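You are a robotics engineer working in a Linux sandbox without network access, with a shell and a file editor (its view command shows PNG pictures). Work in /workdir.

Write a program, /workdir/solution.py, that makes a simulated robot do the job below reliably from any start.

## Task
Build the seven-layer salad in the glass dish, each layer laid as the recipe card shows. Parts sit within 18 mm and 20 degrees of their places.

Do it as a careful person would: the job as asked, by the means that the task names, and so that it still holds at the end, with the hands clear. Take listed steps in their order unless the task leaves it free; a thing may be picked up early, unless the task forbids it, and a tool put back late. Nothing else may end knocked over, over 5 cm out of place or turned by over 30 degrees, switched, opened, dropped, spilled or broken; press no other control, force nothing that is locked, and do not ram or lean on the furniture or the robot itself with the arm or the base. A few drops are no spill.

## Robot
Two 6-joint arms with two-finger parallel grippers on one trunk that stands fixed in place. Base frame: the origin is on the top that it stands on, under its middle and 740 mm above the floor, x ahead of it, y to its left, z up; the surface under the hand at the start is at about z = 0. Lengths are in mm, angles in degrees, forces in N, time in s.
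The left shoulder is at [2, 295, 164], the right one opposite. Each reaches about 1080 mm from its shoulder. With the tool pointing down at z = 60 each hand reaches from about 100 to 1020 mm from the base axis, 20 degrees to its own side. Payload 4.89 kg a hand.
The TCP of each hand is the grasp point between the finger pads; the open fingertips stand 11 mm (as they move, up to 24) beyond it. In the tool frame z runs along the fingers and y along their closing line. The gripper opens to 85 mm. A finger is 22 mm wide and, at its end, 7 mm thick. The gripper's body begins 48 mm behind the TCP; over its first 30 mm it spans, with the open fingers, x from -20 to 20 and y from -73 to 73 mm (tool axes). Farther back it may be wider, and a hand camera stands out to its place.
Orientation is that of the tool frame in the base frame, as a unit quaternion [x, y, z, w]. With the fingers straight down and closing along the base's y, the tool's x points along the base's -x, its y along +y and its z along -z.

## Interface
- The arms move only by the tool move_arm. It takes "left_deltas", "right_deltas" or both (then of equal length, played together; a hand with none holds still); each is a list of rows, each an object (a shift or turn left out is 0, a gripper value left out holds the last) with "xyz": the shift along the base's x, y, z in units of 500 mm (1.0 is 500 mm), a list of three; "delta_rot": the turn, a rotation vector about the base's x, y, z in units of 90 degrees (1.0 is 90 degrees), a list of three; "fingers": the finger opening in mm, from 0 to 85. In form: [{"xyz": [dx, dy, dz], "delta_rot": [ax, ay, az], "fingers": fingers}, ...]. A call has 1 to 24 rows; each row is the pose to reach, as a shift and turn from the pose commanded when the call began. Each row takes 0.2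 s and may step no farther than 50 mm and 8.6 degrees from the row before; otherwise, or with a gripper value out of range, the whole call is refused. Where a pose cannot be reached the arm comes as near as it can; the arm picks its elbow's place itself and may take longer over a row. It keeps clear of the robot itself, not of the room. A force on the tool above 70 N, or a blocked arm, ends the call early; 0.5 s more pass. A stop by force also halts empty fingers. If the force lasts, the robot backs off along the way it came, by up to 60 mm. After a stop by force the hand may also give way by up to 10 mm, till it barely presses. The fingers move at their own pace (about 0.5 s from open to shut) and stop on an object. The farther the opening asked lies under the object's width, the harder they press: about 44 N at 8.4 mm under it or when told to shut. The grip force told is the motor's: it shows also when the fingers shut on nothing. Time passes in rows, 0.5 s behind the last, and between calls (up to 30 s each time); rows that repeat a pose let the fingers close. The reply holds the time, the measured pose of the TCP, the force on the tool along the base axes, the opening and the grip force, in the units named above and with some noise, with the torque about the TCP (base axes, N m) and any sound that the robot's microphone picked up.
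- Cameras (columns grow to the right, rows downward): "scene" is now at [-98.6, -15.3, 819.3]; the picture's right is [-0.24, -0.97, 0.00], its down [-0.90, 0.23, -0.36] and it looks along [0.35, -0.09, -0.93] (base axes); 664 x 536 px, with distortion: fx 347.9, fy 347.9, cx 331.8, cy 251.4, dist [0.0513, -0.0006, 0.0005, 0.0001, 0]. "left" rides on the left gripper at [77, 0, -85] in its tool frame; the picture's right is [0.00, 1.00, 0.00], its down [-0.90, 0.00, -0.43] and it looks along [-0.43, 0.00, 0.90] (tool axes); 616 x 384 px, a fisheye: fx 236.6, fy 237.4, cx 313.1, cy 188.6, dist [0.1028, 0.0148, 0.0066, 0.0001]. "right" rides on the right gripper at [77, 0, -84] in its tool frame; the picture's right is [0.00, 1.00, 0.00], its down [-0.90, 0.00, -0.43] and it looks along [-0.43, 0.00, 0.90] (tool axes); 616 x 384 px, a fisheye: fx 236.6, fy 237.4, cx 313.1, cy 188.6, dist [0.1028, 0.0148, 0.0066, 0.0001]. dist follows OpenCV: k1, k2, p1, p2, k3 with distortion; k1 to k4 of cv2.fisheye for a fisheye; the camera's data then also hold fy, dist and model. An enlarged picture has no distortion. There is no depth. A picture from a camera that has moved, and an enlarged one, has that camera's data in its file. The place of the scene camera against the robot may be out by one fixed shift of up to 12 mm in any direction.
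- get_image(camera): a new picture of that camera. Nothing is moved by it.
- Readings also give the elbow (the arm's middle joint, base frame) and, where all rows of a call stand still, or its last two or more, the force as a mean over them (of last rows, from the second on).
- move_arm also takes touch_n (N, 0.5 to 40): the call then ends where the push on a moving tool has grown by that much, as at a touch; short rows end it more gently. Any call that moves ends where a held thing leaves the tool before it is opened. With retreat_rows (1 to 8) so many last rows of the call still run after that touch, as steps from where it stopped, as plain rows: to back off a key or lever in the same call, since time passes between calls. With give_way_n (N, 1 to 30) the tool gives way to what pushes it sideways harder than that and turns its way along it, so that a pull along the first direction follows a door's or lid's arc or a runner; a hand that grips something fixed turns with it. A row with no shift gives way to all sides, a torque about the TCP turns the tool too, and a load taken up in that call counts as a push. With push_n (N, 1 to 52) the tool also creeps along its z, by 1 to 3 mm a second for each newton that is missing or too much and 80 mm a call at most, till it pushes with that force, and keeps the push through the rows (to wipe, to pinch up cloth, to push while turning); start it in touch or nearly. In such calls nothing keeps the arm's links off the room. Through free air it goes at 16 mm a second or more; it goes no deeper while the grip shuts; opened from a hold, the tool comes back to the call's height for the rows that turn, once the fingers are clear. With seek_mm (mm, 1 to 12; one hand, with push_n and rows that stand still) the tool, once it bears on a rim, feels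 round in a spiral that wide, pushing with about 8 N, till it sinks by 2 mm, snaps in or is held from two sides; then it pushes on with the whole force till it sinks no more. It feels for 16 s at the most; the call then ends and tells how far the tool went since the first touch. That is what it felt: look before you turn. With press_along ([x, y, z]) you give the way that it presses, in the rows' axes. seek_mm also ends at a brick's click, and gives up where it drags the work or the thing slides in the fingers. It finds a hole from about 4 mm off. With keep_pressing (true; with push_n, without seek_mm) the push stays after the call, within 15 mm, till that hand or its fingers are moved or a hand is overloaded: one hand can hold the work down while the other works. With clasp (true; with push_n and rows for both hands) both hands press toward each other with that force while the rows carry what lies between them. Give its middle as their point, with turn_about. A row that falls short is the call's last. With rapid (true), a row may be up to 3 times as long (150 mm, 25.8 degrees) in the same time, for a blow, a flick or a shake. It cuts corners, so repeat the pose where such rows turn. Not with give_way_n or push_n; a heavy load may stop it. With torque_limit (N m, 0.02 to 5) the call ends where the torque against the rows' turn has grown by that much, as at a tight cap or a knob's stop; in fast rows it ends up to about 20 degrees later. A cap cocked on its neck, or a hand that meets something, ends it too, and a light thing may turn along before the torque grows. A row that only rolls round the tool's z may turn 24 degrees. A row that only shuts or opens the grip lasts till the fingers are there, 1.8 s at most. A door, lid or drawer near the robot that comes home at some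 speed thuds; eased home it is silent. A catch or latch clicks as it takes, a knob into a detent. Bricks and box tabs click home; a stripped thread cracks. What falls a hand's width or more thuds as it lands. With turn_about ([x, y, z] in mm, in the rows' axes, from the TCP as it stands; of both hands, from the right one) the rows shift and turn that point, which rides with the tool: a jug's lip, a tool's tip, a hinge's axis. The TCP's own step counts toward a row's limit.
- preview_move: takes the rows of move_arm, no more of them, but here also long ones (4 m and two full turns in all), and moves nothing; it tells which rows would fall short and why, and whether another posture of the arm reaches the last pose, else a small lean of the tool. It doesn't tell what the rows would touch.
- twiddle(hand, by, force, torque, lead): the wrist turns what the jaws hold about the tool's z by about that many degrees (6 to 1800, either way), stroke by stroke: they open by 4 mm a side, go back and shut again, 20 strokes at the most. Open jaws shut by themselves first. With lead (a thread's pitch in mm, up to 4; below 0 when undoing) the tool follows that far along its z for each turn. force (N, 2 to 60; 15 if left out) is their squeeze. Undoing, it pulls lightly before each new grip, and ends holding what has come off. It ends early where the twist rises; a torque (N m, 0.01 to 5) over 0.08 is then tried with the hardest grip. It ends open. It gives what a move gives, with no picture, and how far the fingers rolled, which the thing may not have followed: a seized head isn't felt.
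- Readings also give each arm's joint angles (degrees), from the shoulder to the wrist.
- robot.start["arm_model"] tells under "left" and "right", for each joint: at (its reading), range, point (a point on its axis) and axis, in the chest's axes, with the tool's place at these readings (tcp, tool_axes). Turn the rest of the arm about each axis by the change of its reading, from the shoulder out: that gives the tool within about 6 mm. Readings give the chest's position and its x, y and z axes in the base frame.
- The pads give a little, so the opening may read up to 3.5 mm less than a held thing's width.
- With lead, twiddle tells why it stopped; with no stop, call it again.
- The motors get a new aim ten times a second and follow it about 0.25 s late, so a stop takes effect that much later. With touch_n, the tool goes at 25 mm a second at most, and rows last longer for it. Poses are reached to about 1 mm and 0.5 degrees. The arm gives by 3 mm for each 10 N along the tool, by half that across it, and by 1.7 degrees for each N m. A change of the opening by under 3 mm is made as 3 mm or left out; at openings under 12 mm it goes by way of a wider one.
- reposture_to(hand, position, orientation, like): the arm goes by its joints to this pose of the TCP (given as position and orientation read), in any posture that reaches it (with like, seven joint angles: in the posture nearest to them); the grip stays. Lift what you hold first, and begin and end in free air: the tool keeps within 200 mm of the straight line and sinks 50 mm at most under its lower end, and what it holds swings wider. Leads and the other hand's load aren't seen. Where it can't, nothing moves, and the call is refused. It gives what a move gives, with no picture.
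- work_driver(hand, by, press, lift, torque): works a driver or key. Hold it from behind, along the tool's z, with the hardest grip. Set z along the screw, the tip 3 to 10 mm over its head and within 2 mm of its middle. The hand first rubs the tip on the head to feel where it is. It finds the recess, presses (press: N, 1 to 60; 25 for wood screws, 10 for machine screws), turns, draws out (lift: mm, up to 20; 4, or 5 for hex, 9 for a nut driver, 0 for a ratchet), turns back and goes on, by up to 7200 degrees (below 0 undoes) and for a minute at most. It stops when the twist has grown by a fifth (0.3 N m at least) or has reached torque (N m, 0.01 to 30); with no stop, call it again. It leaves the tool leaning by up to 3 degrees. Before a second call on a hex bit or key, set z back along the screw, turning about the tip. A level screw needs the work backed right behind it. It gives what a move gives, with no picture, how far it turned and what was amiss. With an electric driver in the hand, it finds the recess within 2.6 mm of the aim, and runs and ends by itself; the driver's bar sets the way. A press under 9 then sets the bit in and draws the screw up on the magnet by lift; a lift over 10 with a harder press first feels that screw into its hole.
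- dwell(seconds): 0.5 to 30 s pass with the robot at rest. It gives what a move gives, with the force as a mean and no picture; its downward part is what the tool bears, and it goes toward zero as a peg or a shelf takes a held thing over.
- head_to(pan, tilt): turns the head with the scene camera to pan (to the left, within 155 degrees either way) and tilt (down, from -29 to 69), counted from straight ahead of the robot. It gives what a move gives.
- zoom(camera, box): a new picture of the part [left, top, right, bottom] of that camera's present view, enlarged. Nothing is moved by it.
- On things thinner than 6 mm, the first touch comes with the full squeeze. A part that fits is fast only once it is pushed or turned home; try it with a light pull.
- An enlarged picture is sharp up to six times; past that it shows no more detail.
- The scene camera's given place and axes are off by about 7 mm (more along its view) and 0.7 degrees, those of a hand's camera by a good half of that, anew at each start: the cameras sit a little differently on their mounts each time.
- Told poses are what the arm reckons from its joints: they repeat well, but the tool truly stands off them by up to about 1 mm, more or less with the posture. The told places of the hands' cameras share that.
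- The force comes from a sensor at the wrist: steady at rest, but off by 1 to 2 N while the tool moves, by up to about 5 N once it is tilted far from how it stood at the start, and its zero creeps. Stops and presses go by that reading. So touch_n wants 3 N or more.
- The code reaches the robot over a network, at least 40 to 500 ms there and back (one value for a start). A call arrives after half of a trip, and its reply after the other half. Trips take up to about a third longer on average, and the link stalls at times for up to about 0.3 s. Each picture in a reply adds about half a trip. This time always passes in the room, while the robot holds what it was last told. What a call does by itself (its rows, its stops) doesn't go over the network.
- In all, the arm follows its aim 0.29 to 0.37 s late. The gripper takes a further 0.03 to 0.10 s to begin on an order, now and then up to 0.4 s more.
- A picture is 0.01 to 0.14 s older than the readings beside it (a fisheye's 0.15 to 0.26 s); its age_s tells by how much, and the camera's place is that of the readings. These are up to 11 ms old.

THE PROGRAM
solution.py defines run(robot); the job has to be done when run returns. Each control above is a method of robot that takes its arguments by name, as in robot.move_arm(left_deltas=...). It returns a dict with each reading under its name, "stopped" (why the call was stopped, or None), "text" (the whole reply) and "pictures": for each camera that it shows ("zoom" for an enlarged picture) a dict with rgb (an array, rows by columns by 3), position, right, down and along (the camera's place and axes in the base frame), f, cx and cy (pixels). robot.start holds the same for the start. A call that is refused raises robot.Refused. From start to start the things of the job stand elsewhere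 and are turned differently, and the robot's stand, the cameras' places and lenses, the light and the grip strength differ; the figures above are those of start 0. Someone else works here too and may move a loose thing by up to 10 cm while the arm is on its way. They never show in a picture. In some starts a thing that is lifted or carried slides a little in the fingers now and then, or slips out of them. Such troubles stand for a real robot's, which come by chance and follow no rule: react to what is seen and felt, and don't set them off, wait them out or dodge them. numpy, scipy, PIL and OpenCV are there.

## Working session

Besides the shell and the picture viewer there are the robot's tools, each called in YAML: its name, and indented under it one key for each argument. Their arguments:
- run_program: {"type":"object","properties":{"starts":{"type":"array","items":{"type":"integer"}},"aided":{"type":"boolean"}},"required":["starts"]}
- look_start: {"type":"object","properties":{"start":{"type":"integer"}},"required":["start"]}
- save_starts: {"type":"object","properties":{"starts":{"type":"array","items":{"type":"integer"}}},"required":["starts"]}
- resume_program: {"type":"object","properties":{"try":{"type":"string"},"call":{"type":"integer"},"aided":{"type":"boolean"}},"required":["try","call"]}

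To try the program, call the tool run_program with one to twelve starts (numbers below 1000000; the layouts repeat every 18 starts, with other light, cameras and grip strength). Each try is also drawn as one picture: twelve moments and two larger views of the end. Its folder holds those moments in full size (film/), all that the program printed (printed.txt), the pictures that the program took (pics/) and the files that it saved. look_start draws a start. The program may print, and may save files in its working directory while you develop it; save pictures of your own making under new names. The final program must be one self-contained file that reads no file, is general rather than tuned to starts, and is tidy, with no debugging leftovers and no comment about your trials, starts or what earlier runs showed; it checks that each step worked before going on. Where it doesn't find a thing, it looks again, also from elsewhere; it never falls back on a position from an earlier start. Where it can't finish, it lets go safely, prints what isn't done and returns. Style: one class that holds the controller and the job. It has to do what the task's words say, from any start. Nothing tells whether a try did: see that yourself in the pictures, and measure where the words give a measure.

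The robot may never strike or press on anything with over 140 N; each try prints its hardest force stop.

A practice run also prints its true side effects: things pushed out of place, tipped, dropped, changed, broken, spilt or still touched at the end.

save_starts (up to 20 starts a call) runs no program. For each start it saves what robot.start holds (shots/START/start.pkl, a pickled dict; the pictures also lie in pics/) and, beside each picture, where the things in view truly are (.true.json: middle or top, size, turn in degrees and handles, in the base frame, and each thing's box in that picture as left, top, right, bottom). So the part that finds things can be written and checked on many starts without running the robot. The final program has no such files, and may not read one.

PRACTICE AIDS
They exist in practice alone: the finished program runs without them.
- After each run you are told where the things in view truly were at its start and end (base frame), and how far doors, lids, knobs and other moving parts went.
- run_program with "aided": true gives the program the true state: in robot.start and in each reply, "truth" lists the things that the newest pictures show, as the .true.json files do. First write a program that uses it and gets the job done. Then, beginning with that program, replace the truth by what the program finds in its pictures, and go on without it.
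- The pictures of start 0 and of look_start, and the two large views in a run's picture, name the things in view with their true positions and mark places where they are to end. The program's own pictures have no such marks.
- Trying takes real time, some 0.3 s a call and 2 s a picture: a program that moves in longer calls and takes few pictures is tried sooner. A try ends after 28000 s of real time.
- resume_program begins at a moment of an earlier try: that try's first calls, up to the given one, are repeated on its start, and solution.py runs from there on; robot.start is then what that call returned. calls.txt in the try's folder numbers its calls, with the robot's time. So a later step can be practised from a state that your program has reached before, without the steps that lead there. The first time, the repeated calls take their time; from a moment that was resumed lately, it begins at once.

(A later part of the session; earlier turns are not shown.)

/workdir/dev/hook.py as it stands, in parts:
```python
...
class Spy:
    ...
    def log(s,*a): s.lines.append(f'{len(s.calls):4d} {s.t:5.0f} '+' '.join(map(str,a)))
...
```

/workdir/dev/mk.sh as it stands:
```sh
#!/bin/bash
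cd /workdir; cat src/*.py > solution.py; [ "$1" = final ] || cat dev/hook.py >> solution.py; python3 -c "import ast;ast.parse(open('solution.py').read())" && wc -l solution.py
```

save_starts:
  starts: [5000,5001,5002,5003,5004,5005,5006,5007,5008,5009,5010,5011,5012,5013,5014,5015,5016,5017,5018,5019]

```text
shots/5000: start.pkl, pics/000_scene.true.json, pics/000_right.true.json, pics/000_left.true.json
shots/5001: start.pkl, pics/000_scene.true.json, pics/000_right.true.json, pics/000_left.true.json
shots/5002: start.pkl, pics/000_scene.true.json, pics/000_right.true.json, pics/000_left.true.json
shots/5003: start.pkl, pics/000_scene.true.json, pics/000_right.true.json, pics/000_left.true.json
shots/5004: start.pkl, pics/000_scene.true.json, pics/000_right.true.json, pics/000_left.true.json
shots/5005: start.pkl, pics/000_scene.true.json, pics/000_right.true.json, pics/000_left.true.json
shots/5006: start.pkl, pics/000_scene.true.json, pics/000_right.true.json, pics/000_left.true.json
shots/5007: start.pkl, pics/000_scene.true.json, pics/000_right.true.json, pics/000_left.true.json
shots/5008: start.pkl, pics/000_scene.true.json, pics/000_right.true.json, pics/000_left.true.json
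shots/5009: start.pkl, pics/000_scene.true.json, pics/000_right.true.json, pics/000_left.true.json
shots/5010: start.pkl, pics/000_scene.true.json, pics/000_right.true.json, pics/000_left.true.json
shots/5011: start.pkl, pics/000_scene.true.json, pics/000_right.true.json, pics/000_left.true.json
shots/5012: start.pkl, pics/000_scene.true.json, pics/000_right.true.json, pics/000_left.true.json
shots/5013: start.pkl, pics/000_scene.true.json, pics/000_right.true.json, pics/000_left.true.json
shots/5014: start.pkl, pics/000_scene.true.json, pics/000_right.true.json, pics/000_left.true.json
shots/5015: start.pkl, pics/000_scene.true.json, pics/000_right.true.json, pics/000_left.true.json
shots/5016: start.pkl, pics/000_scene.true.json, pics/000_right.true.json, pics/000_left.true.json
shots/5017: start.pkl, pics/000_scene.true.json, pics/000_right.true.json, pics/000_left.true.json
shots/5018: start.pkl, pics/000_scene.true.json, pics/000_right.true.json, pics/000_left.true.json
shots/5019: start.pkl, pics/000_scene.true.json, pics/000_right.true.json, pics/000_left.true.json
```

save_starts:
  starts: [5020,5021,5022,5023,5024,5025,5026,5027,5028,5029,5030,5031,5032,5033,5034,5035,5036,5037,5038,5039]

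```text
shots/5020: start.pkl, pics/000_scene.true.json, pics/000_right.true.json, pics/000_left.true.json
shots/5021: start.pkl, pics/000_scene.true.json, pics/000_right.true.json, pics/000_left.true.json
shots/5022: start.pkl, pics/000_scene.true.json, pics/000_right.true.json, pics/000_left.true.json
shots/5023: start.pkl, pics/000_scene.true.json, pics/000_right.true.json, pics/000_left.true.json
shots/5024: start.pkl, pics/000_scene.true.json, pics/000_right.true.json, pics/000_left.true.json
shots/5025: start.pkl, pics/000_scene.true.json, pics/000_right.true.json, pics/000_left.true.json
shots/5026: start.pkl, pics/000_scene.true.json, pics/000_right.true.json, pics/000_left.true.json
shots/5027: start.pkl, pics/000_scene.true.json, pics/000_right.true.json, pics/000_left.true.json
shots/5028: start.pkl, pics/000_scene.true.json, pics/000_right.true.json, pics/000_left.true.json
shots/5029: start.pkl, pics/000_scene.true.json, pics/000_right.true.json, pics/000_left.true.json
shots/5030: start.pkl, pics/000_scene.true.json, pics/000_right.true.json, pics/000_left.true.json
shots/5031: start.pkl, pics/000_scene.true.json, pics/000_right.true.json, pics/000_left.true.json
shots/5032: start.pkl, pics/000_scene.true.json, pics/000_right.true.json, pics/000_left.true.json
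shots/5033: start.pkl, pics/000_scene.true.json, pics/000_right.true.json, pics/000_left.true.json
shots/5034: start.pkl, pics/000_scene.true.json, pics/000_right.true.json, pics/000_left.true.json
shots/5035: start.pkl, pics/000_scene.true.json, pics/000_right.true.json, pics/000_left.true.json
shots/5036: start.pkl, pics/000_scene.true.json, pics/000_right.true.json, pics/000_left.true.json
shots/5037: start.pkl, pics/000_scene.true.json, pics/000_right.true.json, pics/000_left.true.json
shots/5038: start.pkl, pics/000_scene.true.json, pics/000_right.true.json, pics/000_left.true.json
shots/5039: start.pkl, pics/000_scene.true.json, pics/000_right.true.json, pics/000_left.true.json
```

save_starts:
  starts: [5040,5041,5042,5043,5044,5045,5046,5047,5048,5049,5050,5051,5052,5053,5054,5055,5056,5057,5058,5059]

```text
shots/5040: start.pkl, pics/000_scene.true.json, pics/000_right.true.json, pics/000_left.true.json
shots/5041: start.pkl, pics/000_scene.true.json, pics/000_right.true.json, pics/000_left.true.json
shots/5042: start.pkl, pics/000_scene.true.json, pics/000_right.true.json, pics/000_left.true.json
shots/5043: start.pkl, pics/000_scene.true.json, pics/000_right.true.json, pics/000_left.true.json
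shots/5044: start.pkl, pics/000_scene.true.json, pics/000_right.true.json, pics/000_left.true.json
shots/5045: start.pkl, pics/000_scene.true.json, pics/000_right.true.json, pics/000_left.true.json
shots/5046: start.pkl, pics/000_scene.true.json, pics/000_right.true.json, pics/000_left.true.json
shots/5047: start.pkl, pics/000_scene.true.json, pics/000_right.true.json, pics/000_left.true.json
shots/5048: start.pkl, pics/000_scene.true.json, pics/000_right.true.json, pics/000_left.true.json
shots/5049: start.pkl, pics/000_scene.true.json, pics/000_right.true.json, pics/000_left.true.json
shots/5050: start.pkl, pics/000_scene.true.json, pics/000_right.true.json, pics/000_left.true.json
shots/5051: start.pkl, pics/000_scene.true.json, pics/000_right.true.json, pics/000_left.true.json
shots/5052: start.pkl, pics/000_scene.true.json, pics/000_right.true.json, pics/000_left.true.json
shots/5053: start.pkl, pics/000_scene.true.json, pics/000_right.true.json, pics/000_left.true.json
shots/5054: start.pkl, pics/000_scene.true.json, pics/000_right.true.json, pics/000_left.true.json
shots/5055: start.pkl, pics/000_scene.true.json, pics/000_right.true.json, pics/000_left.true.json
shots/5056: start.pkl, pics/000_scene.true.json, pics/000_right.true.json, pics/000_left.true.json
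shots/5057: start.pkl, pics/000_scene.true.json, pics/000_right.true.json, pics/000_left.true.json
shots/5058: start.pkl, pics/000_scene.true.json, pics/000_right.true.json, pics/000_left.true.json
shots/5059: start.pkl, pics/000_scene.true.json, pics/000_right.true.json, pics/000_left.true.json
```

save_starts:
  starts: [5060,5061,5062,5063,5064,5065,5066,5067,5068,5069,5070,5071,5072,5073,5074,5075,5076,5077,5078,5079]

```text
shots/5060: start.pkl, pics/000_scene.true.json, pics/000_right.true.json, pics/000_left.true.json
shots/5061: start.pkl, pics/000_scene.true.json, pics/000_right.true.json, pics/000_left.true.json
shots/5062: start.pkl, pics/000_scene.true.json, pics/000_right.true.json, pics/000_left.true.json
shots/5063: start.pkl, pics/000_scene.true.json, pics/000_right.true.json, pics/000_left.true.json
shots/5064: start.pkl, pics/000_scene.true.json, pics/000_right.true.json, pics/000_left.true.json
shots/5065: start.pkl, pics/000_scene.true.json, pics/000_right.true.json, pics/000_left.true.json
shots/5066: start.pkl, pics/000_scene.true.json, pics/000_right.true.json, pics/000_left.true.json
shots/5067: start.pkl, pics/000_scene.true.json, pics/000_right.true.json, pics/000_left.true.json
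shots/5068: start.pkl, pics/000_scene.true.json, pics/000_right.true.json, pics/000_left.true.json
shots/5069: start.pkl, pics/000_scene.true.json, pics/000_right.true.json, pics/000_left.true.json
shots/5070: start.pkl, pics/000_scene.true.json, pics/000_right.true.json, pics/000_left.true.json
shots/5071: start.pkl, pics/000_scene.true.json, pics/000_right.true.json, pics/000_left.true.json
shots/5072: start.pkl, pics/000_scene.true.json, pics/000_right.true.json, pics/000_left.true.json
shots/5073: start.pkl, pics/000_scene.true.json, pics/000_right.true.json, pics/000_left.true.json
shots/5074: start.pkl, pics/000_scene.true.json, pics/000_right.true.json, pics/000_left.true.json
shots/5075: start.pkl, pics/000_scene.true.json, pics/000_right.true.json, pics/000_left.true.json
shots/5076: start.pkl, pics/000_scene.true.json, pics/000_right.true.json, pics/000_left.true.json
shots/5077: start.pkl, pics/000_scene.true.json, pics/000_right.true.json, pics/000_left.true.json
shots/5078: start.pkl, pics/000_scene.true.json, pics/000_right.true.json, pics/000_left.true.json
shots/5079: start.pkl, pics/000_scene.true.json, pics/000_right.true.json, pics/000_left.true.json
```

save_starts:
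  starts: [5080,5081,5082,5083,5084,5085,5086,5087,5088,5089,5090,5091,5092,5093,5094,5095,5096,5097,5098,5099]

```text
shots/5080: start.pkl, pics/000_scene.true.json, pics/000_right.true.json, pics/000_left.true.json
shots/5081: start.pkl, pics/000_scene.true.json, pics/000_right.true.json, pics/000_left.true.json
shots/5082: start.pkl, pics/000_scene.true.json, pics/000_right.true.json, pics/000_left.true.json
shots/5083: start.pkl, pics/000_scene.true.json, pics/000_right.true.json, pics/000_left.true.json
shots/5084: start.pkl, pics/000_scene.true.json, pics/000_right.true.json, pics/000_left.true.json
shots/5085: start.pkl, pics/000_scene.true.json, pics/000_right.true.json, pics/000_left.true.json
shots/5086: start.pkl, pics/000_scene.true.json, pics/000_right.true.json, pics/000_left.true.json
shots/5087: start.pkl, pics/000_scene.true.json, pics/000_right.true.json, pics/000_left.true.json
shots/5088: start.pkl, pics/000_scene.true.json, pics/000_right.true.json, pics/000_left.true.json
shots/5089: start.pkl, pics/000_scene.true.json, pics/000_right.true.json, pics/000_left.true.json
shots/5090: start.pkl, pics/000_scene.true.json, pics/000_right.true.json, pics/000_left.true.json
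shots/5091: start.pkl, pics/000_scene.true.json, pics/000_right.true.json, pics/000_left.true.json
shots/5092: start.pkl, pics/000_scene.true.json, pics/000_right.true.json, pics/000_left.true.json
shots/5093: start.pkl, pics/000_scene.true.json, pics/000_right.true.json, pics/000_left.true.json
shots/5094: start.pkl, pics/000_scene.true.json, pics/000_right.true.json, pics/000_left.true.json
shots/5095: start.pkl, pics/000_scene.true.json, pics/000_right.true.json, pics/000_left.true.json
shots/5096: start.pkl, pics/000_scene.true.json, pics/000_right.true.json, pics/000_left.true.json
shots/5097: start.pkl, pics/000_scene.true.json, pics/000_right.true.json, pics/000_left.true.json
shots/5098: start.pkl, pics/000_scene.true.json, pics/000_right.true.json, pics/000_left.true.json
shots/5099: start.pkl, pics/000_scene.true.json, pics/000_right.true.json, pics/000_left.true.json
```

```bash
cd /workdir; cat > dev/e_expo2.py <<'EOF'
import glob,cv2,numpy as np
R=[]
for d in sorted(glob.glob('/workdir/shots/*')+glob.glob('/workdir/runs/*start*')):
    try: ims=[cv2.imread(f'{d}/pics/000_{cam}.png') for cam in('left','right','scene')]; r=[(int(np.percentile(im[...,1],90)),round(float((im.max(axis=2)>250).mean()),2)) for im in ims]
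    except Exception: continue
    R.append((d.split('/')[-1].split('start')[-1],r))
R=dict(R); A=np.array([[x[0] for x in r] for r in R.values()]); print(len(R),np.percentile(A,[0,5,50,95,100],axis=0).T)
for k,r in R.items():
    if max(x[1] for x in r)>.03 or max(x[0] for x in r)>205 or min(x[0] for x in r)<60: print(k,r)
EOF
python3 dev/e_expo2.py
```

```text
241 [[129. 142. 175. 214. 255.]
 [120. 138. 167. 212. 255.]
 [108. 128. 147. 172. 230.]]
1021 [(199, 0.04), (184, 0.0), (143, 0.0)]
1022 [(209, 0.03), (196, 0.04), (146, 0.0)]
1023 [(210, 0.08), (197, 0.0), (165, 0.0)]
1027 [(194, 0.04), (208, 0.02), (172, 0.0)]
1028 [(196, 0.0), (189, 0.02), (230, 0.11)]
1035 [(223, 0.0), (208, 0.0), (174, 0.0)]
1041 [(233, 0.1), (188, 0.0), (164, 0.0)]
1046 [(195, 0.0), (202, 0.05), (202, 0.05)]
1052 [(198, 0.01), (216, 0.11), (162, 0.0)]
1056 [(190, 0.01), (207, 0.08), (162, 0.0)]
1068 [(188, 0.0), (207, 0.0), (161, 0.0)]
1073 [(215, 0.06), (193, 0.02), (178, 0.0)]
1074 [(196, 0.0), (201, 0.05), (147, 0.0)]
1079 [(185, 0.02), (219, 0.07), (167, 0.0)]
1082 [(200, 0.03), (203, 0.05), (163, 0.0)]
1105 [(228, 0.07), (209, 0.05), (159, 0.0)]
1096 [(217, 0.03), (176, 0.0), (124, 0.0)]
1118 [(172, 0.01), (213, 0.06), (166, 0.0)]
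1119 [(217, 0.08), (193, 0.0), (152, 0.0)]
1121 [(161, 0.0), (255, 0.88), (134, 0.0)]
0 [(162, 0.0), (197, 0.04), (139, 0.0)]
1633 [(205, 0.05), (178, 0.0), (134, 0.0)]
320 [(207, 0.01), (241, 0.15), (179, 0.02)]
5007 [(195, 0.02), (206, 0.03), (151, 0.0)]
5009 [(172, 0.0), (224, 0.08), (159, 0.0)]
5023 [(190, 0.0), (226, 0.13), (145, 0.0)]
5026 [(202, 0.06), (151, 0.0), (141, 0.0)]
5028 [(214, 0.01), (205, 0.02), (165, 0.0)]
5031 [(169, 0.0), (227, 0.1), (125, 0.0)]
5037 [(212, 0.04), (155, 0.0), (170, 0.01)]
5039 [(255, 0.21), (229, 0.1), (165, 0.0)]
5043 [(233, 0.11), (175, 0.0), (191, 0.02)]
5050 [(183, 0.01), (198, 0.04), (163, 0.0)]
5055 [(207, 0.02), (188, 0.01), (147, 0.0)]
5061 [(216, 0.0), (212, 0.02), (147, 0.0)]
5069 [(226, 0.12), (185, 0.01), (155, 0.0)]
5073 [(254, 0.2), (214, 0.0), (183, 0.0)]
5077 [(209, 0.02), (194, 0.0), (171, 0.0)]
5083 [(235, 0.11), (225, 0.07), (166, 0.0)]
5095 [(140, 0.0), (213, 0.02), (172, 0.0)]
6 [(213, 0.06), (178, 0.0), (152, 0.0)][ WARN:0@2.175] global loadsave.cpp:275 findDecoder imread_('/workdir/runs/016_start1023/pics/000_left.png'): can't open/read file: check file path/integrity
[ WARN:0@2.175] global loadsave.cpp:275 findDecoder imread_('/workdir/runs/016_start1023/pics/000_right.png'): can't open/read file: check file path/integrity
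[ WARN:0@2.175] global loadsave.cpp:275 findDecoder imread_('/workdir/runs/016_start1023/pics/000_scene.png'): can't open/read file: check file path/integrity
[ WARN:0@2.176] global loadsave.cpp:275 findDecoder imread_('/workdir/runs/017_start1023/pics/000_left.png'): can't open/read file: check file path/integrity
[ WARN:0@2.176] global loadsave.cpp:275 findDecoder imread_('/workdir/runs/017_start1023/pics/000_right.png'): can't open/read file: check file path/integrity
[ WARN:0@2.176] global loadsave.cpp:275 findDecoder imread_('/workdir/runs/017_start1023/pics/000_scene.png'): can't open/read file: check file path/integrity
[ WARN:0@2.861] global loadsave.cpp:275 findDecoder imread_('/workdir/runs/019_start1025/pics/000_left.png'): can't open/read file: check file path/integrity
[ WARN:0@2.861] global loadsave.cpp:275 findDecoder imread_('/workdir/runs/019_start1025/pics/000_right.png'): can't open/read file: check file path/integrity
[ WARN:0@2.861] global loadsave.cpp:275 findDecoder imread_('/workdir/runs/019_start1025/pics/000_scene.png'): can't open/read file: check file path/integrity
[ WARN:0@3.583] global loadsave.cpp:275 findDecoder imread_('/workdir/runs/021_start1043/pics/000_left.png'): can't open/read file: check file path/integrity
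[ WARN:0@3.583] global loadsave.cpp:275 findDecoder imread_('/workdir/runs/021_start1043/pics/000_right.png'): can't open/read file: check file path/integrity
[ WARN:0@3.584] global loadsave.cpp:275 findDecoder imread_('/workdir/runs/021_start1043/pics/000_scene.png'): can't open/read file: check file path/integrity
[ WARN:0@3.584] global loadsave.cpp:275 findDecoder imread_('/workdir/runs/022_start1043/pics/000_left.png'): can't open/read file: check file path/integrity
[ WARN:0@3.584] global loadsave.cpp:275 findDecoder imread_('/workdir/runs/022_start1043/pics/000_right.png'): can't open/read file: check file path/integrity
[ WARN:0@3.584] global loadsave.cpp:275 findDecoder imread_('/workdir/runs/022_start1043/pics/000_scene.png'): can't open/read file: check file path/integrity
[ WARN:0@3.584] global loadsave.cpp:275 findDecoder imread_('/workdir/runs/023_start1043/pics/000_left.png'): can't open/read file: check file path/integrity
[ WARN:0@3.584] global loadsave.cpp:275 findDecoder imread_('/workdir/runs/023_start1043/pics/000_right.png'): can't open/read file: check file path/integrity
[ WARN:0@3.584] global loadsave.cpp:275 findDecoder imread_('/workdir/runs/023_start1043/pics/000_scene.png'): can't open/read file: check file path/integrity
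[ WARN:0@4.270] global loadsave.cpp:275 findDecoder imread_('/workdir/runs/025_start1048/pics/000_left.png'): can't open/read file: check file path/integrity
[ WARN:0@4.270] global loadsave.cpp:275 findDecoder imread_('/workdir/runs/025_start1048/pics/000_right.png'): can't open/read file: check file path/integrity
[ WARN:0@4.270] global loadsave.cpp:275 findDecoder imread_('/workdir/runs/025_start1048/pics/000_scene.png'): can't open/read file: check file path/integrity
[ WARN:0@4.271] global loadsave.cpp:275 findDecoder imread_('/workdir/runs/026_start1061/pics/000_left.png'): can't open/read file: check file path/integrity
[ WARN:0@4.271] global loadsave.cpp:275 findDecoder imread_('/workdir/runs/026_start1061/pics/000_right.png'): can't open/read file: check file path/integrity
[ WARN:0@4.271] global loadsave.cpp:275 findDecoder imread_('/workdir/runs/026_start1061/pics/000_scene.png'): can't open/read file: check file path/integrity
[ WARN:0@4.271] global loadsave.cpp:275 findDecoder imread_('/workdir/runs/027_start1061/pics/000_left.png'): can't open/read file: check file path/integrity
[ WARN:0@4.271] global loadsave.cpp:275 findDecoder imread_('/workdir/runs/027_start1061/pics/000_right.png'): can't open/read file: check file path/integrity
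[ WARN:0@4.271] global loadsave.cpp:275 findDecoder imread_('/workdir/runs/027_start1061/pics/000_scene.png'): can't open/read file: check file path/integrity
[ WARN:0@5.178] global loadsave.cpp:275 findDecoder imread_('/workdir/runs/029_start1048/pics/000_left.png'): can't open/read file: check file path/integrity
[ WARN:0@5.178] global loadsave.cpp:275 findDecoder imread_('/workdir/runs/029_start1048/pics/000_right.png'): can't open/read file: check file path/integrity
[ WARN:0@5.178] global loadsave.cpp:275 findDecoder imread_('/workdir/runs/029_start1048/pics/000_scene.png'): can't open/read file: check file path/integrity
```

```bash
cd /workdir; dev/mk.sh; python3 - <<'EOF' 2>/dev/null
import glob,cv2,numpy as np
R=[]
for d in sorted(glob.glob('/workdir/shots/5???')):
    ims=[cv2.imread(f'{d}/pics/000_{cam}.png').astype(float) for cam in('left','right','scene')]
    lap=[np.median(np.abs(cv2.Laplacian(im[...,1],cv2.CV_64F))[60:300,100:500])/np.median(im[60:300,100:500,1])*100 for im in ims]
    col=[np.log((im[im[...,1]>np.percentile(im[...,1],80)].mean(0)[0])/(im[im[...,1]>np.percentile(im[...,1],80)].mean(0)[2])) for im in ims]
    R.append((int(d.split('/')[-1]),*[np.percentile(im[...,1],90) for im in ims],*lap,*col))
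A=np.array(R)
for j,n in enumerate(['L90','R90','S90','Lnoise','Rnoise','Snoise','Lcol','Rcol','Scol'],1):
    o=np.argsort(A[:,j]); print(n,[(int(A[i,0]),round(A[i,j],2)) for i in o[:2]],[(int(A[i,0]),round(A[i,j],2)) for i in o[-2:]])
EOF
```

```text
1466 solution.py
L90 [(5016, np.float64(129.0)), (5038, np.float64(130.0))] [(5073, np.float64(254.0)), (5039, np.float64(255.0))]
R90 [(5090, np.float64(120.0)), (5052, np.float64(121.0))] [(5031, np.float64(227.0)), (5039, np.float64(229.0))]
S90 [(5035, np.float64(108.0)), (5024, np.float64(118.0))] [(5073, np.float64(183.0)), (5043, np.float64(191.0))]
Lnoise [(5074, np.float64(1.37)), (5068, np.float64(1.55))] [(5038, np.float64(7.0)), (5027, np.float64(7.22))]
Rnoise [(5021, np.float64(1.5)), (5045, np.float64(1.63))] [(5092, np.float64(9.76)), (5024, np.float64(13.16))]
Snoise [(5015, np.float64(1.63)), (5080, np.float64(1.77))] [(5035, np.float64(7.81)), (5011, np.float64(7.81))]
Lcol [(5076, np.float64(-0.45)), (5014, np.float64(-0.44))] [(5039, np.float64(-0.17)), (5073, np.float64(-0.15))]
Rcol [(5094, np.float64(-0.52)), (5027, np.float64(-0.51))] [(5073, np.float64(-0.23)), (5003, np.float64(-0.22))]
Scol [(5066, np.float64(-0.49)), (5026, np.float64(-0.49))] [(5077, np.float64(-0.16)), (5060, np.float64(-0.13))]
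```

```bash
cd /workdir && ls src dev tmp | head -150 && wc -l src/* solution.py && cat dev/mk.sh
```

```text
dev:
base.py
collect.py
d_cal.py
d_ins.py
d_ins2.py
d_lay.py
data.py
e_arr.py
e_bac.py
e_calls.py
e_cauli.py
e_colour.py
e_expo.py
e_expo2.py
e_first.py
e_free.py
e_gr.py
e_groove.py
e_held.py
e_held2.py
e_held3.py
e_hold.py
e_inspect.py
e_inspect2.py
e_lift.py
e_model.py
e_mount.py
e_noise.py
e_plan.py
e_rest.py
e_rim.py
e_rim2.py
e_sh.py
e_show.py
e_slide.py
e_slip.py
ed.py
ev.sh
fin.py
hook.py
lab.py
mk.sh
mont.py
pv.py
q.py
reg.py
replay.py
rs.py
stats.py
t1.py
t2.py
tr.sh
v1.py
v2.py
v3.py
v4.py
vt.py
x_drag.py
x_squeeze.py

src:
10_head.py
20_vision.py
30_job.py

tmp:
a.png
b.png
e.py
free.txt
groove.pkl
held.pkl
m0.png
m1.png
m2.png
mounts.pkl
rest.pkl
s.py
solution_034.py
src_020
src_024
src_028
src_030
src_032
src_034
t1.py
   330 src/10_head.py
   234 src/20_vision.py
   809 src/30_job.py
  1466 solution.py
  2839 total
#!/bin/bash
cd /workdir; cat src/*.py > solution.py; [ "$1" = final ] || cat dev/hook.py >> solution.py; python3 -c "import ast;ast.parse(open('solution.py').read())" && wc -l solution.py
```

```bash
cd /workdir && cat src/10_head.py
```

```text
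"""Builds the seven-layer salad in the glass dish, as the recipe card shows it.

A pose is (x, y, z, yaw, pitch, roll) in mm and degrees. A piece's x axis is its
long way. A hand's frame has z against the fingers, y along their closing line
and the camera on its -x side, so that a pose with no turn points straight down.
"""
from functools import cache
from itertools import product
from types import SimpleNamespace as Record

import cv2
import numpy as np
from scipy.optimize import least_squares
from scipy.spatial import ConvexHull
from scipy.spatial.transform import Rotation


# ------------------------------------------------------------------ geometry

def at(x=0.0, y=0.0, z=0.0, yaw=0.0, pitch=0.0, roll=0.0):
    return np.array([x, y, z, yaw, pitch, roll], float)


def frame(pose):
    """The 4 x 4 matrix of a pose."""
    matrix = np.eye(4)
    matrix[:3, :3] = Rotation.from_euler("ZYX", pose[3:], degrees=True).as_matrix()
    matrix[:3, 3] = pose[:3]
    return matrix


def pose_of(matrix):
    return np.r_[matrix[:3, 3], Rotation.from_matrix(matrix[:3, :3]).as_euler("ZYX", degrees=True)]


def carry(matrix, points):
    return np.asarray(points, float) @ matrix[:3, :3].T + matrix[:3, 3]


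def compose(*poses):
    """Each pose taken in the frame of the one before."""
    return pose_of(np.linalg.multi_dot([np.eye(4), *map(frame, poses)]))


def inverse(pose):
    return pose_of(np.linalg.inv(frame(pose)))


def upright(pose):
    return pose * (1, 1, 1, 1, 0, 0)


def wrap(angle, period=360):
    return (angle + period / 2) % period - period / 2


def tilt_of(pose):
    return np.degrees(np.arccos(np.clip(frame(pose)[2, 2], -1, 1)))


def apart(one, other):
    """The distance between two poses or points, seen from above."""
    return np.hypot(one[0] - other[0], one[1] - other[1])


def outside(one, other):
    """How far points lie outside of a corner, from how far they lie outside of each of its two faces."""
    return np.hypot(one.clip(0), other.clip(0)) + np.maximum(one, other).clip(max=0)


def path_through(way, step, turn):
    """Poses from the first of `way` through the others, at most `step` mm and `turn` degrees apart."""
    path = []
    for start, end in zip(way, way[1:]):
        yaw, pitch, roll = np.abs(end - start)[3:]
        count = np.ceil(max(np.linalg.norm((end - start)[:3]) / step, np.hypot(yaw + roll, pitch) / turn) - 0.02)
        path += list(np.linspace(start, end, int(count) + 1)[1:])
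    return path or [way[-1]]


def turns_along(start, path):
    """The rotation vectors from the start to each pose; they run on past a half turn."""
    turns, last = [], np.array([0.0, 0.0, 0.0, 1.0])
    for pose in path:
        quaternion = Rotation.from_matrix(frame(pose)[:3, :3] @ frame(start)[:3, :3].T).as_quat()
        last = quaternion * np.copysign(1, quaternion @ last)
        sine = np.linalg.norm(last[:3]) + 1e-12
        turns.append(last[:3] / sine * 2 * np.degrees(np.arctan2(sine, last[3])))
    return turns


def round_about(corners, marks):
    """The points at the shares `marks` of the way round a polygon."""
    ring = np.vstack([corners, corners[:1]]).astype(float)
    run = np.r_[0, np.cumsum(np.linalg.norm(np.diff(ring, axis=0), axis=1))]
    return np.c_[tuple(np.interp(marks * run[-1], run, column) for column in ring.T)]


def rounded(length, width, radius):
    """The corner points of a rectangle with rounded corners."""
    turns = np.radians([quarter * 90 + step * 15 for quarter in range(4) for step in range(7)])
    corners = np.repeat([[1, 1], [-1, 1], [-1, -1], [1, -1]], 7, axis=0)
    return corners * [length / 2 - radius, width / 2 - radius] + radius * np.c_[np.cos(turns), np.sin(turns)]


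def mirrored(quarter):
    """A whole outline from its first quarter."""
    half = np.vstack([quarter, np.array(quarter)[::-1] * [-1, 1]])
    return np.vstack([half, -half])


# ------------------------------------------------------- things and the recipe

def make_kind(name, corners, height, period, tilts, edges, cue, step, hue=(-9, 9), yellow=(-9, 9)):
    """Describes a kind of thing.

    corners: its outline from above, anticlockwise. period: the turn after which it looks the
    same (0 if round). tilts: how far its pitch and roll are likely to vary. edges: the heights
    over its middle of the edge that a camera sees on its far and on its near side. cue: the mix
    of redness, blueness and brightness that is higher on it than beside it, by `step` at a clear
    edge. hue, yellow: the ranges of its colour, against that of the table.
    """
    length, width = np.ptp(corners, axis=0)
    stretch = np.array([1, 3 if length > 5 * width else 1])  # the ends of a slender thing count for more
    before, outline, after = (round_about(corners * stretch, (np.arange(96) + share) / 96) / stretch
                              for share in (0.25, 0.5, 0.75))
    normals = (after - before)[:, ::-1] * [1, -1] / np.linalg.norm(after - before, axis=1, keepdims=True)
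    radius = ((length + width) / 2 - np.abs(corners).sum(axis=1).max()) / (2 - np.sqrt(2))
    face = np.vstack([np.c_[outline * share, np.full(96, edges[0])] for share in (0.25, 0.5, 0.75)])
    return Record(name=name, outline=outline, normals=normals, face=face, length=length, width=width, height=height,
                  radius=min(radius, width / 2), period=period, slack=at(20, 20, 10, 20 if period else 0, *tilts),
                  edges=edges, cue=np.float32(cue), step=step, hue=hue, yellow=yellow)


FLORET = [(30, -4), (29.8, 1.5), (27, 6), (27, 12.5), (23, 18), (17.5, 21), (12, 25.3), (5, 27.4), (-2, 26),
          (-12.5, 25.8), (-17.8, 21.3), (-19.5, 18), (-27.5, 12.5), (-29, 6), (-28.2, 1), (-30, -4),
          (-29.3, -9.5), (-23, -15), (-21.3, -20.8), (-17.5, -23), (-7.8, -19.3), (-7, -27), (6.4, -27.2),
          (7.2, -19.3), (17, -22.7), (22.5, -20), (25, -12.5)]
SLAB = mirrored([(72.2, 0), (70.3, 5), (70.2, 13), (64.5, 21.5), (60, 24.8), (51, 27), (33, 28.6), (0, 28)])
POD = [(x, y + 1.2 - 3 * (x / 35) ** 2) for x, y in mirrored([(35, 0), (33, 3), (28, 5.6), (18, 7.1), (0, 7.5)])]

LETTUCE = make_kind("lettuce", SLAB, 20, period=180, tilts=(8, 8), edges=(10, -7.5),
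                    cue=(-2, -1, 0), step=0.25, hue=(-0.42, -0.03), yellow=(0.1, 1.6))
CAULIFLOWER = make_kind("cauliflower", FLORET, 12, period=360, tilts=(8, 8), edges=(6, 6),
                        cue=(0.5, 0, 1), step=0.2, hue=(-0.2, 0.08), yellow=(-0.3, 0.8))
SHADED_CAULIFLOWER = make_kind("shaded cauliflower", FLORET, 12, period=360, tilts=(8, 8), edges=(6, -6),
                               cue=(1, 0.17, 0), step=0.06)
ONION = make_kind("onion", rounded(57, 57, 28.5), 9, period=0, tilts=(8, 8), edges=(4, -0.5),
                  cue=(1, 0.17, 0), step=0.2, hue=(0.03, 0.6), yellow=(-0.45, 0.28))
CELERY = make_kind("celery", rounded(132, 20.5, 1), 12, period=180, tilts=(5, 0), edges=(0, -4),
                   cue=(-2, -1, 0), step=0.25, hue=(-0.42, -0.12), yellow=(0.28, 1.6))
UPTURNED_CELERY = Record(**{**vars(CELERY), "edges": (6, 6)})
PEA = make_kind("pea pod", POD, 11, period=360, tilts=(5, 0), edges=(0, 0),
                cue=(-1, -0.1, 0), step=0.15, hue=(-1.2, -0.37), yellow=(0.3, 2.4))
CHEDDAR = make_kind("cheddar", rounded(120, 56, 1), 8, period=180, tilts=(8, 8), edges=(4, -4),
                    cue=(1.5, -1, 0), step=0.4, hue=(-0.03, 0.35), yellow=(0.3, 2.4))
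BACON = make_kind("bacon", rounded(124, 20.5, 1), 8, period=180, tilts=(5, 8), edges=(0, 0),
                  cue=(1, 0.4, 0), step=0.22, hue=(0.24, 1.3), yellow=(-0.1, 1.3))
DISH = make_kind("dish", rounded(182, 112, 19), 80, period=180, tilts=(0, 0), edges=(40, 40),
                 cue=(-2, 0, -1), step=0.1)
BOARD = make_kind("board", rounded(280, 230, 12), 12, period=180, tilts=(0, 0), edges=(6, 6),
                  cue=(-1, -0.17, 0), step=0.08, hue=(-0.3, -0.1), yellow=(-0.1, 0.4))
CARD = make_kind("card", rounded(305, 420, 1), 2, period=360, tilts=(2, 0), edges=(0, 0),
                 cue=(0, 0, 1), step=0.25, hue=(-0.12, 0.08), yellow=(-0.2, 0.4))

# The layers from the bottom up, with the poses of their pieces in the dish's frame.
RECIPE = [(LETTUCE, [at(z=-24)]),
          (CAULIFLOWER, [at(x=-36, z=-8), at(x=36, z=-8)]),
          (ONION, [at(x=-36, z=2.5), at(x=36, z=2.5)]),
          (CELERY, [at(y=-18, z=13), at(y=18, z=13)]),
          (PEA, [at(x=x, z=24.5, yaw=90) for x in (-42, 42, 0)]),
          (CHEDDAR, [at(z=34)]),
          (BACON, [at(y=-18, z=42), at(y=18, z=42)])]


def turn_off(kind, pose, slot):
    """How far a piece is turned from its slot; a pod does for its slot with either end ahead."""
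    return wrap(pose[3] - slot[3], 180 if kind is PEA else kind.period) if kind.period else 0


def without(things, *others):
    return [thing for thing in things if not any(thing is other for other in others)]


def shell(kind, pose, margin=0.0):
    """Points round a thing's top and bottom face, `margin` mm outside of it."""
    ring = kind.outline + margin * kind.normals
    return carry(frame(pose), np.vstack([np.c_[ring, np.full(96, side * kind.height / 2)] for side in (1, -1)]))


def distance(thing, points, wider=0):
    """How far the points lie outside of a thing, taken `wider` by some mm, or of the room under it."""
    kind, local = thing.kind, carry(np.linalg.inv(frame(thing.pose)), points)
    side = outside(*(np.abs(local[:, :2]) - [kind.length / 2, kind.width / 2] + kind.radius).T) - kind.radius
    top = local[:, 2] - kind.height / 2
    if kind is DISH:
        side -= 0.08 * top.clip(max=0)
        return np.minimum(outside(np.abs(side + 2.5) - 2.5 - wider, top), outside(side, top + 74))
    return outside(side - wider, top) - (15 if kind is CARD else 0)


def floor_under(points, things):
    """The height of the table, or of what lies on it, under each point."""
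    heights = np.zeros(len(points))
    for thing in things:
        matrix = frame(thing.pose)
        lid, normal = carry(matrix, (0, 0, -34 if thing.kind is DISH else thing.kind.height / 2)), matrix[:3, 2]
        top = lid[2] - (points[:, :2] - lid[:2]) @ normal[:2] / normal[2]
        heights = np.maximum(heights, top * (distance(thing, np.c_[points[:, :2], top - 0.5]) < 0))
    return heights


def dropped(kind, pose, things):
    """Where a piece comes to lie if it falls flat from `pose`."""
    flat = pose * (1, 1, 0, 1, 0, 0)
    return flat + at(z=np.percentile(floor_under(carry(frame(flat), kind.face), things), 70) + kind.height / 2)


def rests(kind, pose, things):
    """The poses in which a piece can rest about there, flat or leaning on an edge."""
    own = np.vstack([kind.outline * share for share in np.linspace(0.05, 0.98, 16)])
    under = carry(frame(pose), np.c_[own, np.full(len(own), -kind.height / 2)])
    floor = np.c_[under[:, :2] - pose[:2], floor_under(under, things)]
    facets = ConvexHull(np.vstack([floor, (0, 0, -99)]), qhull_options="QJ").equations
    facets = facets[facets[:, 2] > 0.7]
    planes = -facets[:, [0, 1, 3]] / facets[:, 2:3]
    weights = [(0, 0, 1), (3, 0, 1), (-3, 0, 1), (0, 3, 1), (0, -3, 1)]  # where its weight may bear
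    for slope_x, slope_y, height in np.unique(planes[(planes @ np.transpose(weights)).argmin(axis=0)].round(2), axis=0):
        x, y, z = frame(at(yaw=-pose[3]))[:3, :3] @ (-slope_x, -slope_y, 1)
        stretch = np.linalg.norm((x, y, z))
        tilts = np.degrees([np.arctan(x), -np.arcsin(y / stretch)])
        yield at(*pose[:2], height + stretch * kind.height / 2, pose[3], *tilts)


def clearance(points, things, wider=0):
    """How near the points come to the table or to one of the things, 30 mm at the most."""
    low, high = points.min(axis=0) - 30, points.max(axis=0) + 30
    near = [thing for thing in things if np.linalg.norm(thing.pose[:3] - thing.pose[:3].clip(low, high))
            < np.hypot(thing.kind.length, thing.kind.width) / 2 + thing.kind.height / 2]
    return min([30, points[:, 2].min()] + [distance(thing, points, wider).min() for thing in near])


# ----------------------------------------------------------------- the robot

SIDES = {"left": 1, "right": -1}
TOOL_AXES = np.diag([-1.0, 1.0, -1.0])  # the tool's axes in the hand's frame
CAMERA = np.array([-77.0, 0.0, 85.0])  # the camera's place in the hand's frame


def finger_reach(opening):
    """How far the fingertips stand beyond the TCP: they swing down as they close."""
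    return np.sqrt(57.5 ** 2 - (opening / 2 - 5.5) ** 2) - 33


@cache
def hand_parts(opening):
    """Points on the fingers' parts and the palm, then on the camera and the wrist, in the hand's frame."""
    def prism(back, front, corners, count):
        ring = np.vstack([corners, round_about(corners, np.arange(count) / count)])
        return np.vstack([np.c_[np.full(len(ring), x), ring] for x in np.linspace(back, front, 4)])

    tip, knuckle = np.array([opening / 2, -finger_reach(opening)]), (63 + opening / 14, 62 + opening / 4)
    finger = [prism(-11, 11, tip + [(0, 0), (7.5, 0), (7.5, 38), (0, 38)], 14),
              prism(-14, 14, tip + [(2, 38), (7, 19), (12, 24), (13, 37), (30, 49), (30, 57), (2, 52)], 18),
              prism(-20, 20, np.array([tip + (2, 44), tip + (31, 54), knuckle, (13, 82)]), 24)]
    box = np.array([(-1, 0), (1, 0), (1, 1), (-1, 1)])
    return [*finger, *(part * [1, -1, 1] for part in finger), prism(-30, 30, box * (43, 75) + (0, 57), 24),
            prism(-110, -40, box * (28, 55) + (0, 66), 20), prism(-48, 48, box * (48, 170) + (0, 130), 16)]


def hand_points(opening):
    return np.vstack(hand_parts(round(opening)))


def from_base(hand, point):
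    """The way from an arm's base axis to a point, seen from above."""
    return point[..., :2] - [60, 420 * SIDES[hand]]


def off_bases(points):
    """How near the points come to the axis of either arm's base."""
    return min(np.linalg.norm(from_base(hand, points), axis=-1).min() for hand in SIDES)


def heading(hand, pose):
    """The hand's yaw at which its last joint stands in the middle of its range."""
    x, y = from_base(hand, carry(frame(pose), (0, 0, 242)))
    return np.degrees(np.arctan2(y, x) + SIDES[hand] * np.arcsin(133 / max(np.hypot(x, y), 140)))


def off_shoulder(hand, pose, points):
    """How near points that ride with the hand come to the arm's shoulder, which swings round as it goes."""
    spots = carry(frame(pose), points)
    ahead, aside = (from_base(hand, spots) @ frame(at(yaw=heading(hand, pose)))[:2, :2]).T
    return outside(np.hypot(ahead, (164 - spots[:, 2]).clip(0)) - 65, np.abs(aside + 75 * SIDES[hand]) - 140).min()


def unwound(hand, pose):
    """The same pose with the yaw that the last joint allows."""
    middle = heading(hand, pose)
    return np.r_[pose[:3], middle + wrap(pose[3] - middle), pose[4:]]


def may_reach(hand, pose):
    """A rough test that spares the robot poses that are plainly out of reach."""
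    wrist = carry(frame(pose), (0, 0, 242))
    out = np.linalg.norm(from_base(hand, wrist))
    return (245 < out and np.hypot(out - 110, wrist[2] - 164) < 808 and off_bases(wrist) > 140
            and abs(wrap(pose[3] - heading(hand, pose))) < 168 and tilt_of(pose) < 55)


def wide_way(hand, start, goal):
    """The poses to go by to keep well away from the arms' bases."""
    return [unwound(hand, np.r_[400, pose[1], 230, pose[3:]]) for pose in (start, goal)]


def detour(hand, start, goal):
    """The wide way, if the straight one would bring the wrist too near an arm's base."""
    way = path_through([unwound(hand, start), unwound(hand, goal)], 40, 20)
    return [] if all(may_reach(hand, pose) for pose in way[:-1]) else wide_way(hand, start, goal)


def lift_from(hand, pose, load):
    """Where to lift a load to: straight up, or outward too if the shoulder is over it. None if it is in the way."""
    outward = from_base(hand, pose) / np.linalg.norm(from_base(hand, pose))
    for out in (0, 60, 120, 180):
        lifted = pose + at(*out * outward, max(40, 135 - pose[2]))
        if all(off_shoulder(hand, on_way, load) > 25 for on_way in np.linspace(pose + at(z=15), lifted, 7)):
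            return lifted
    return None
```

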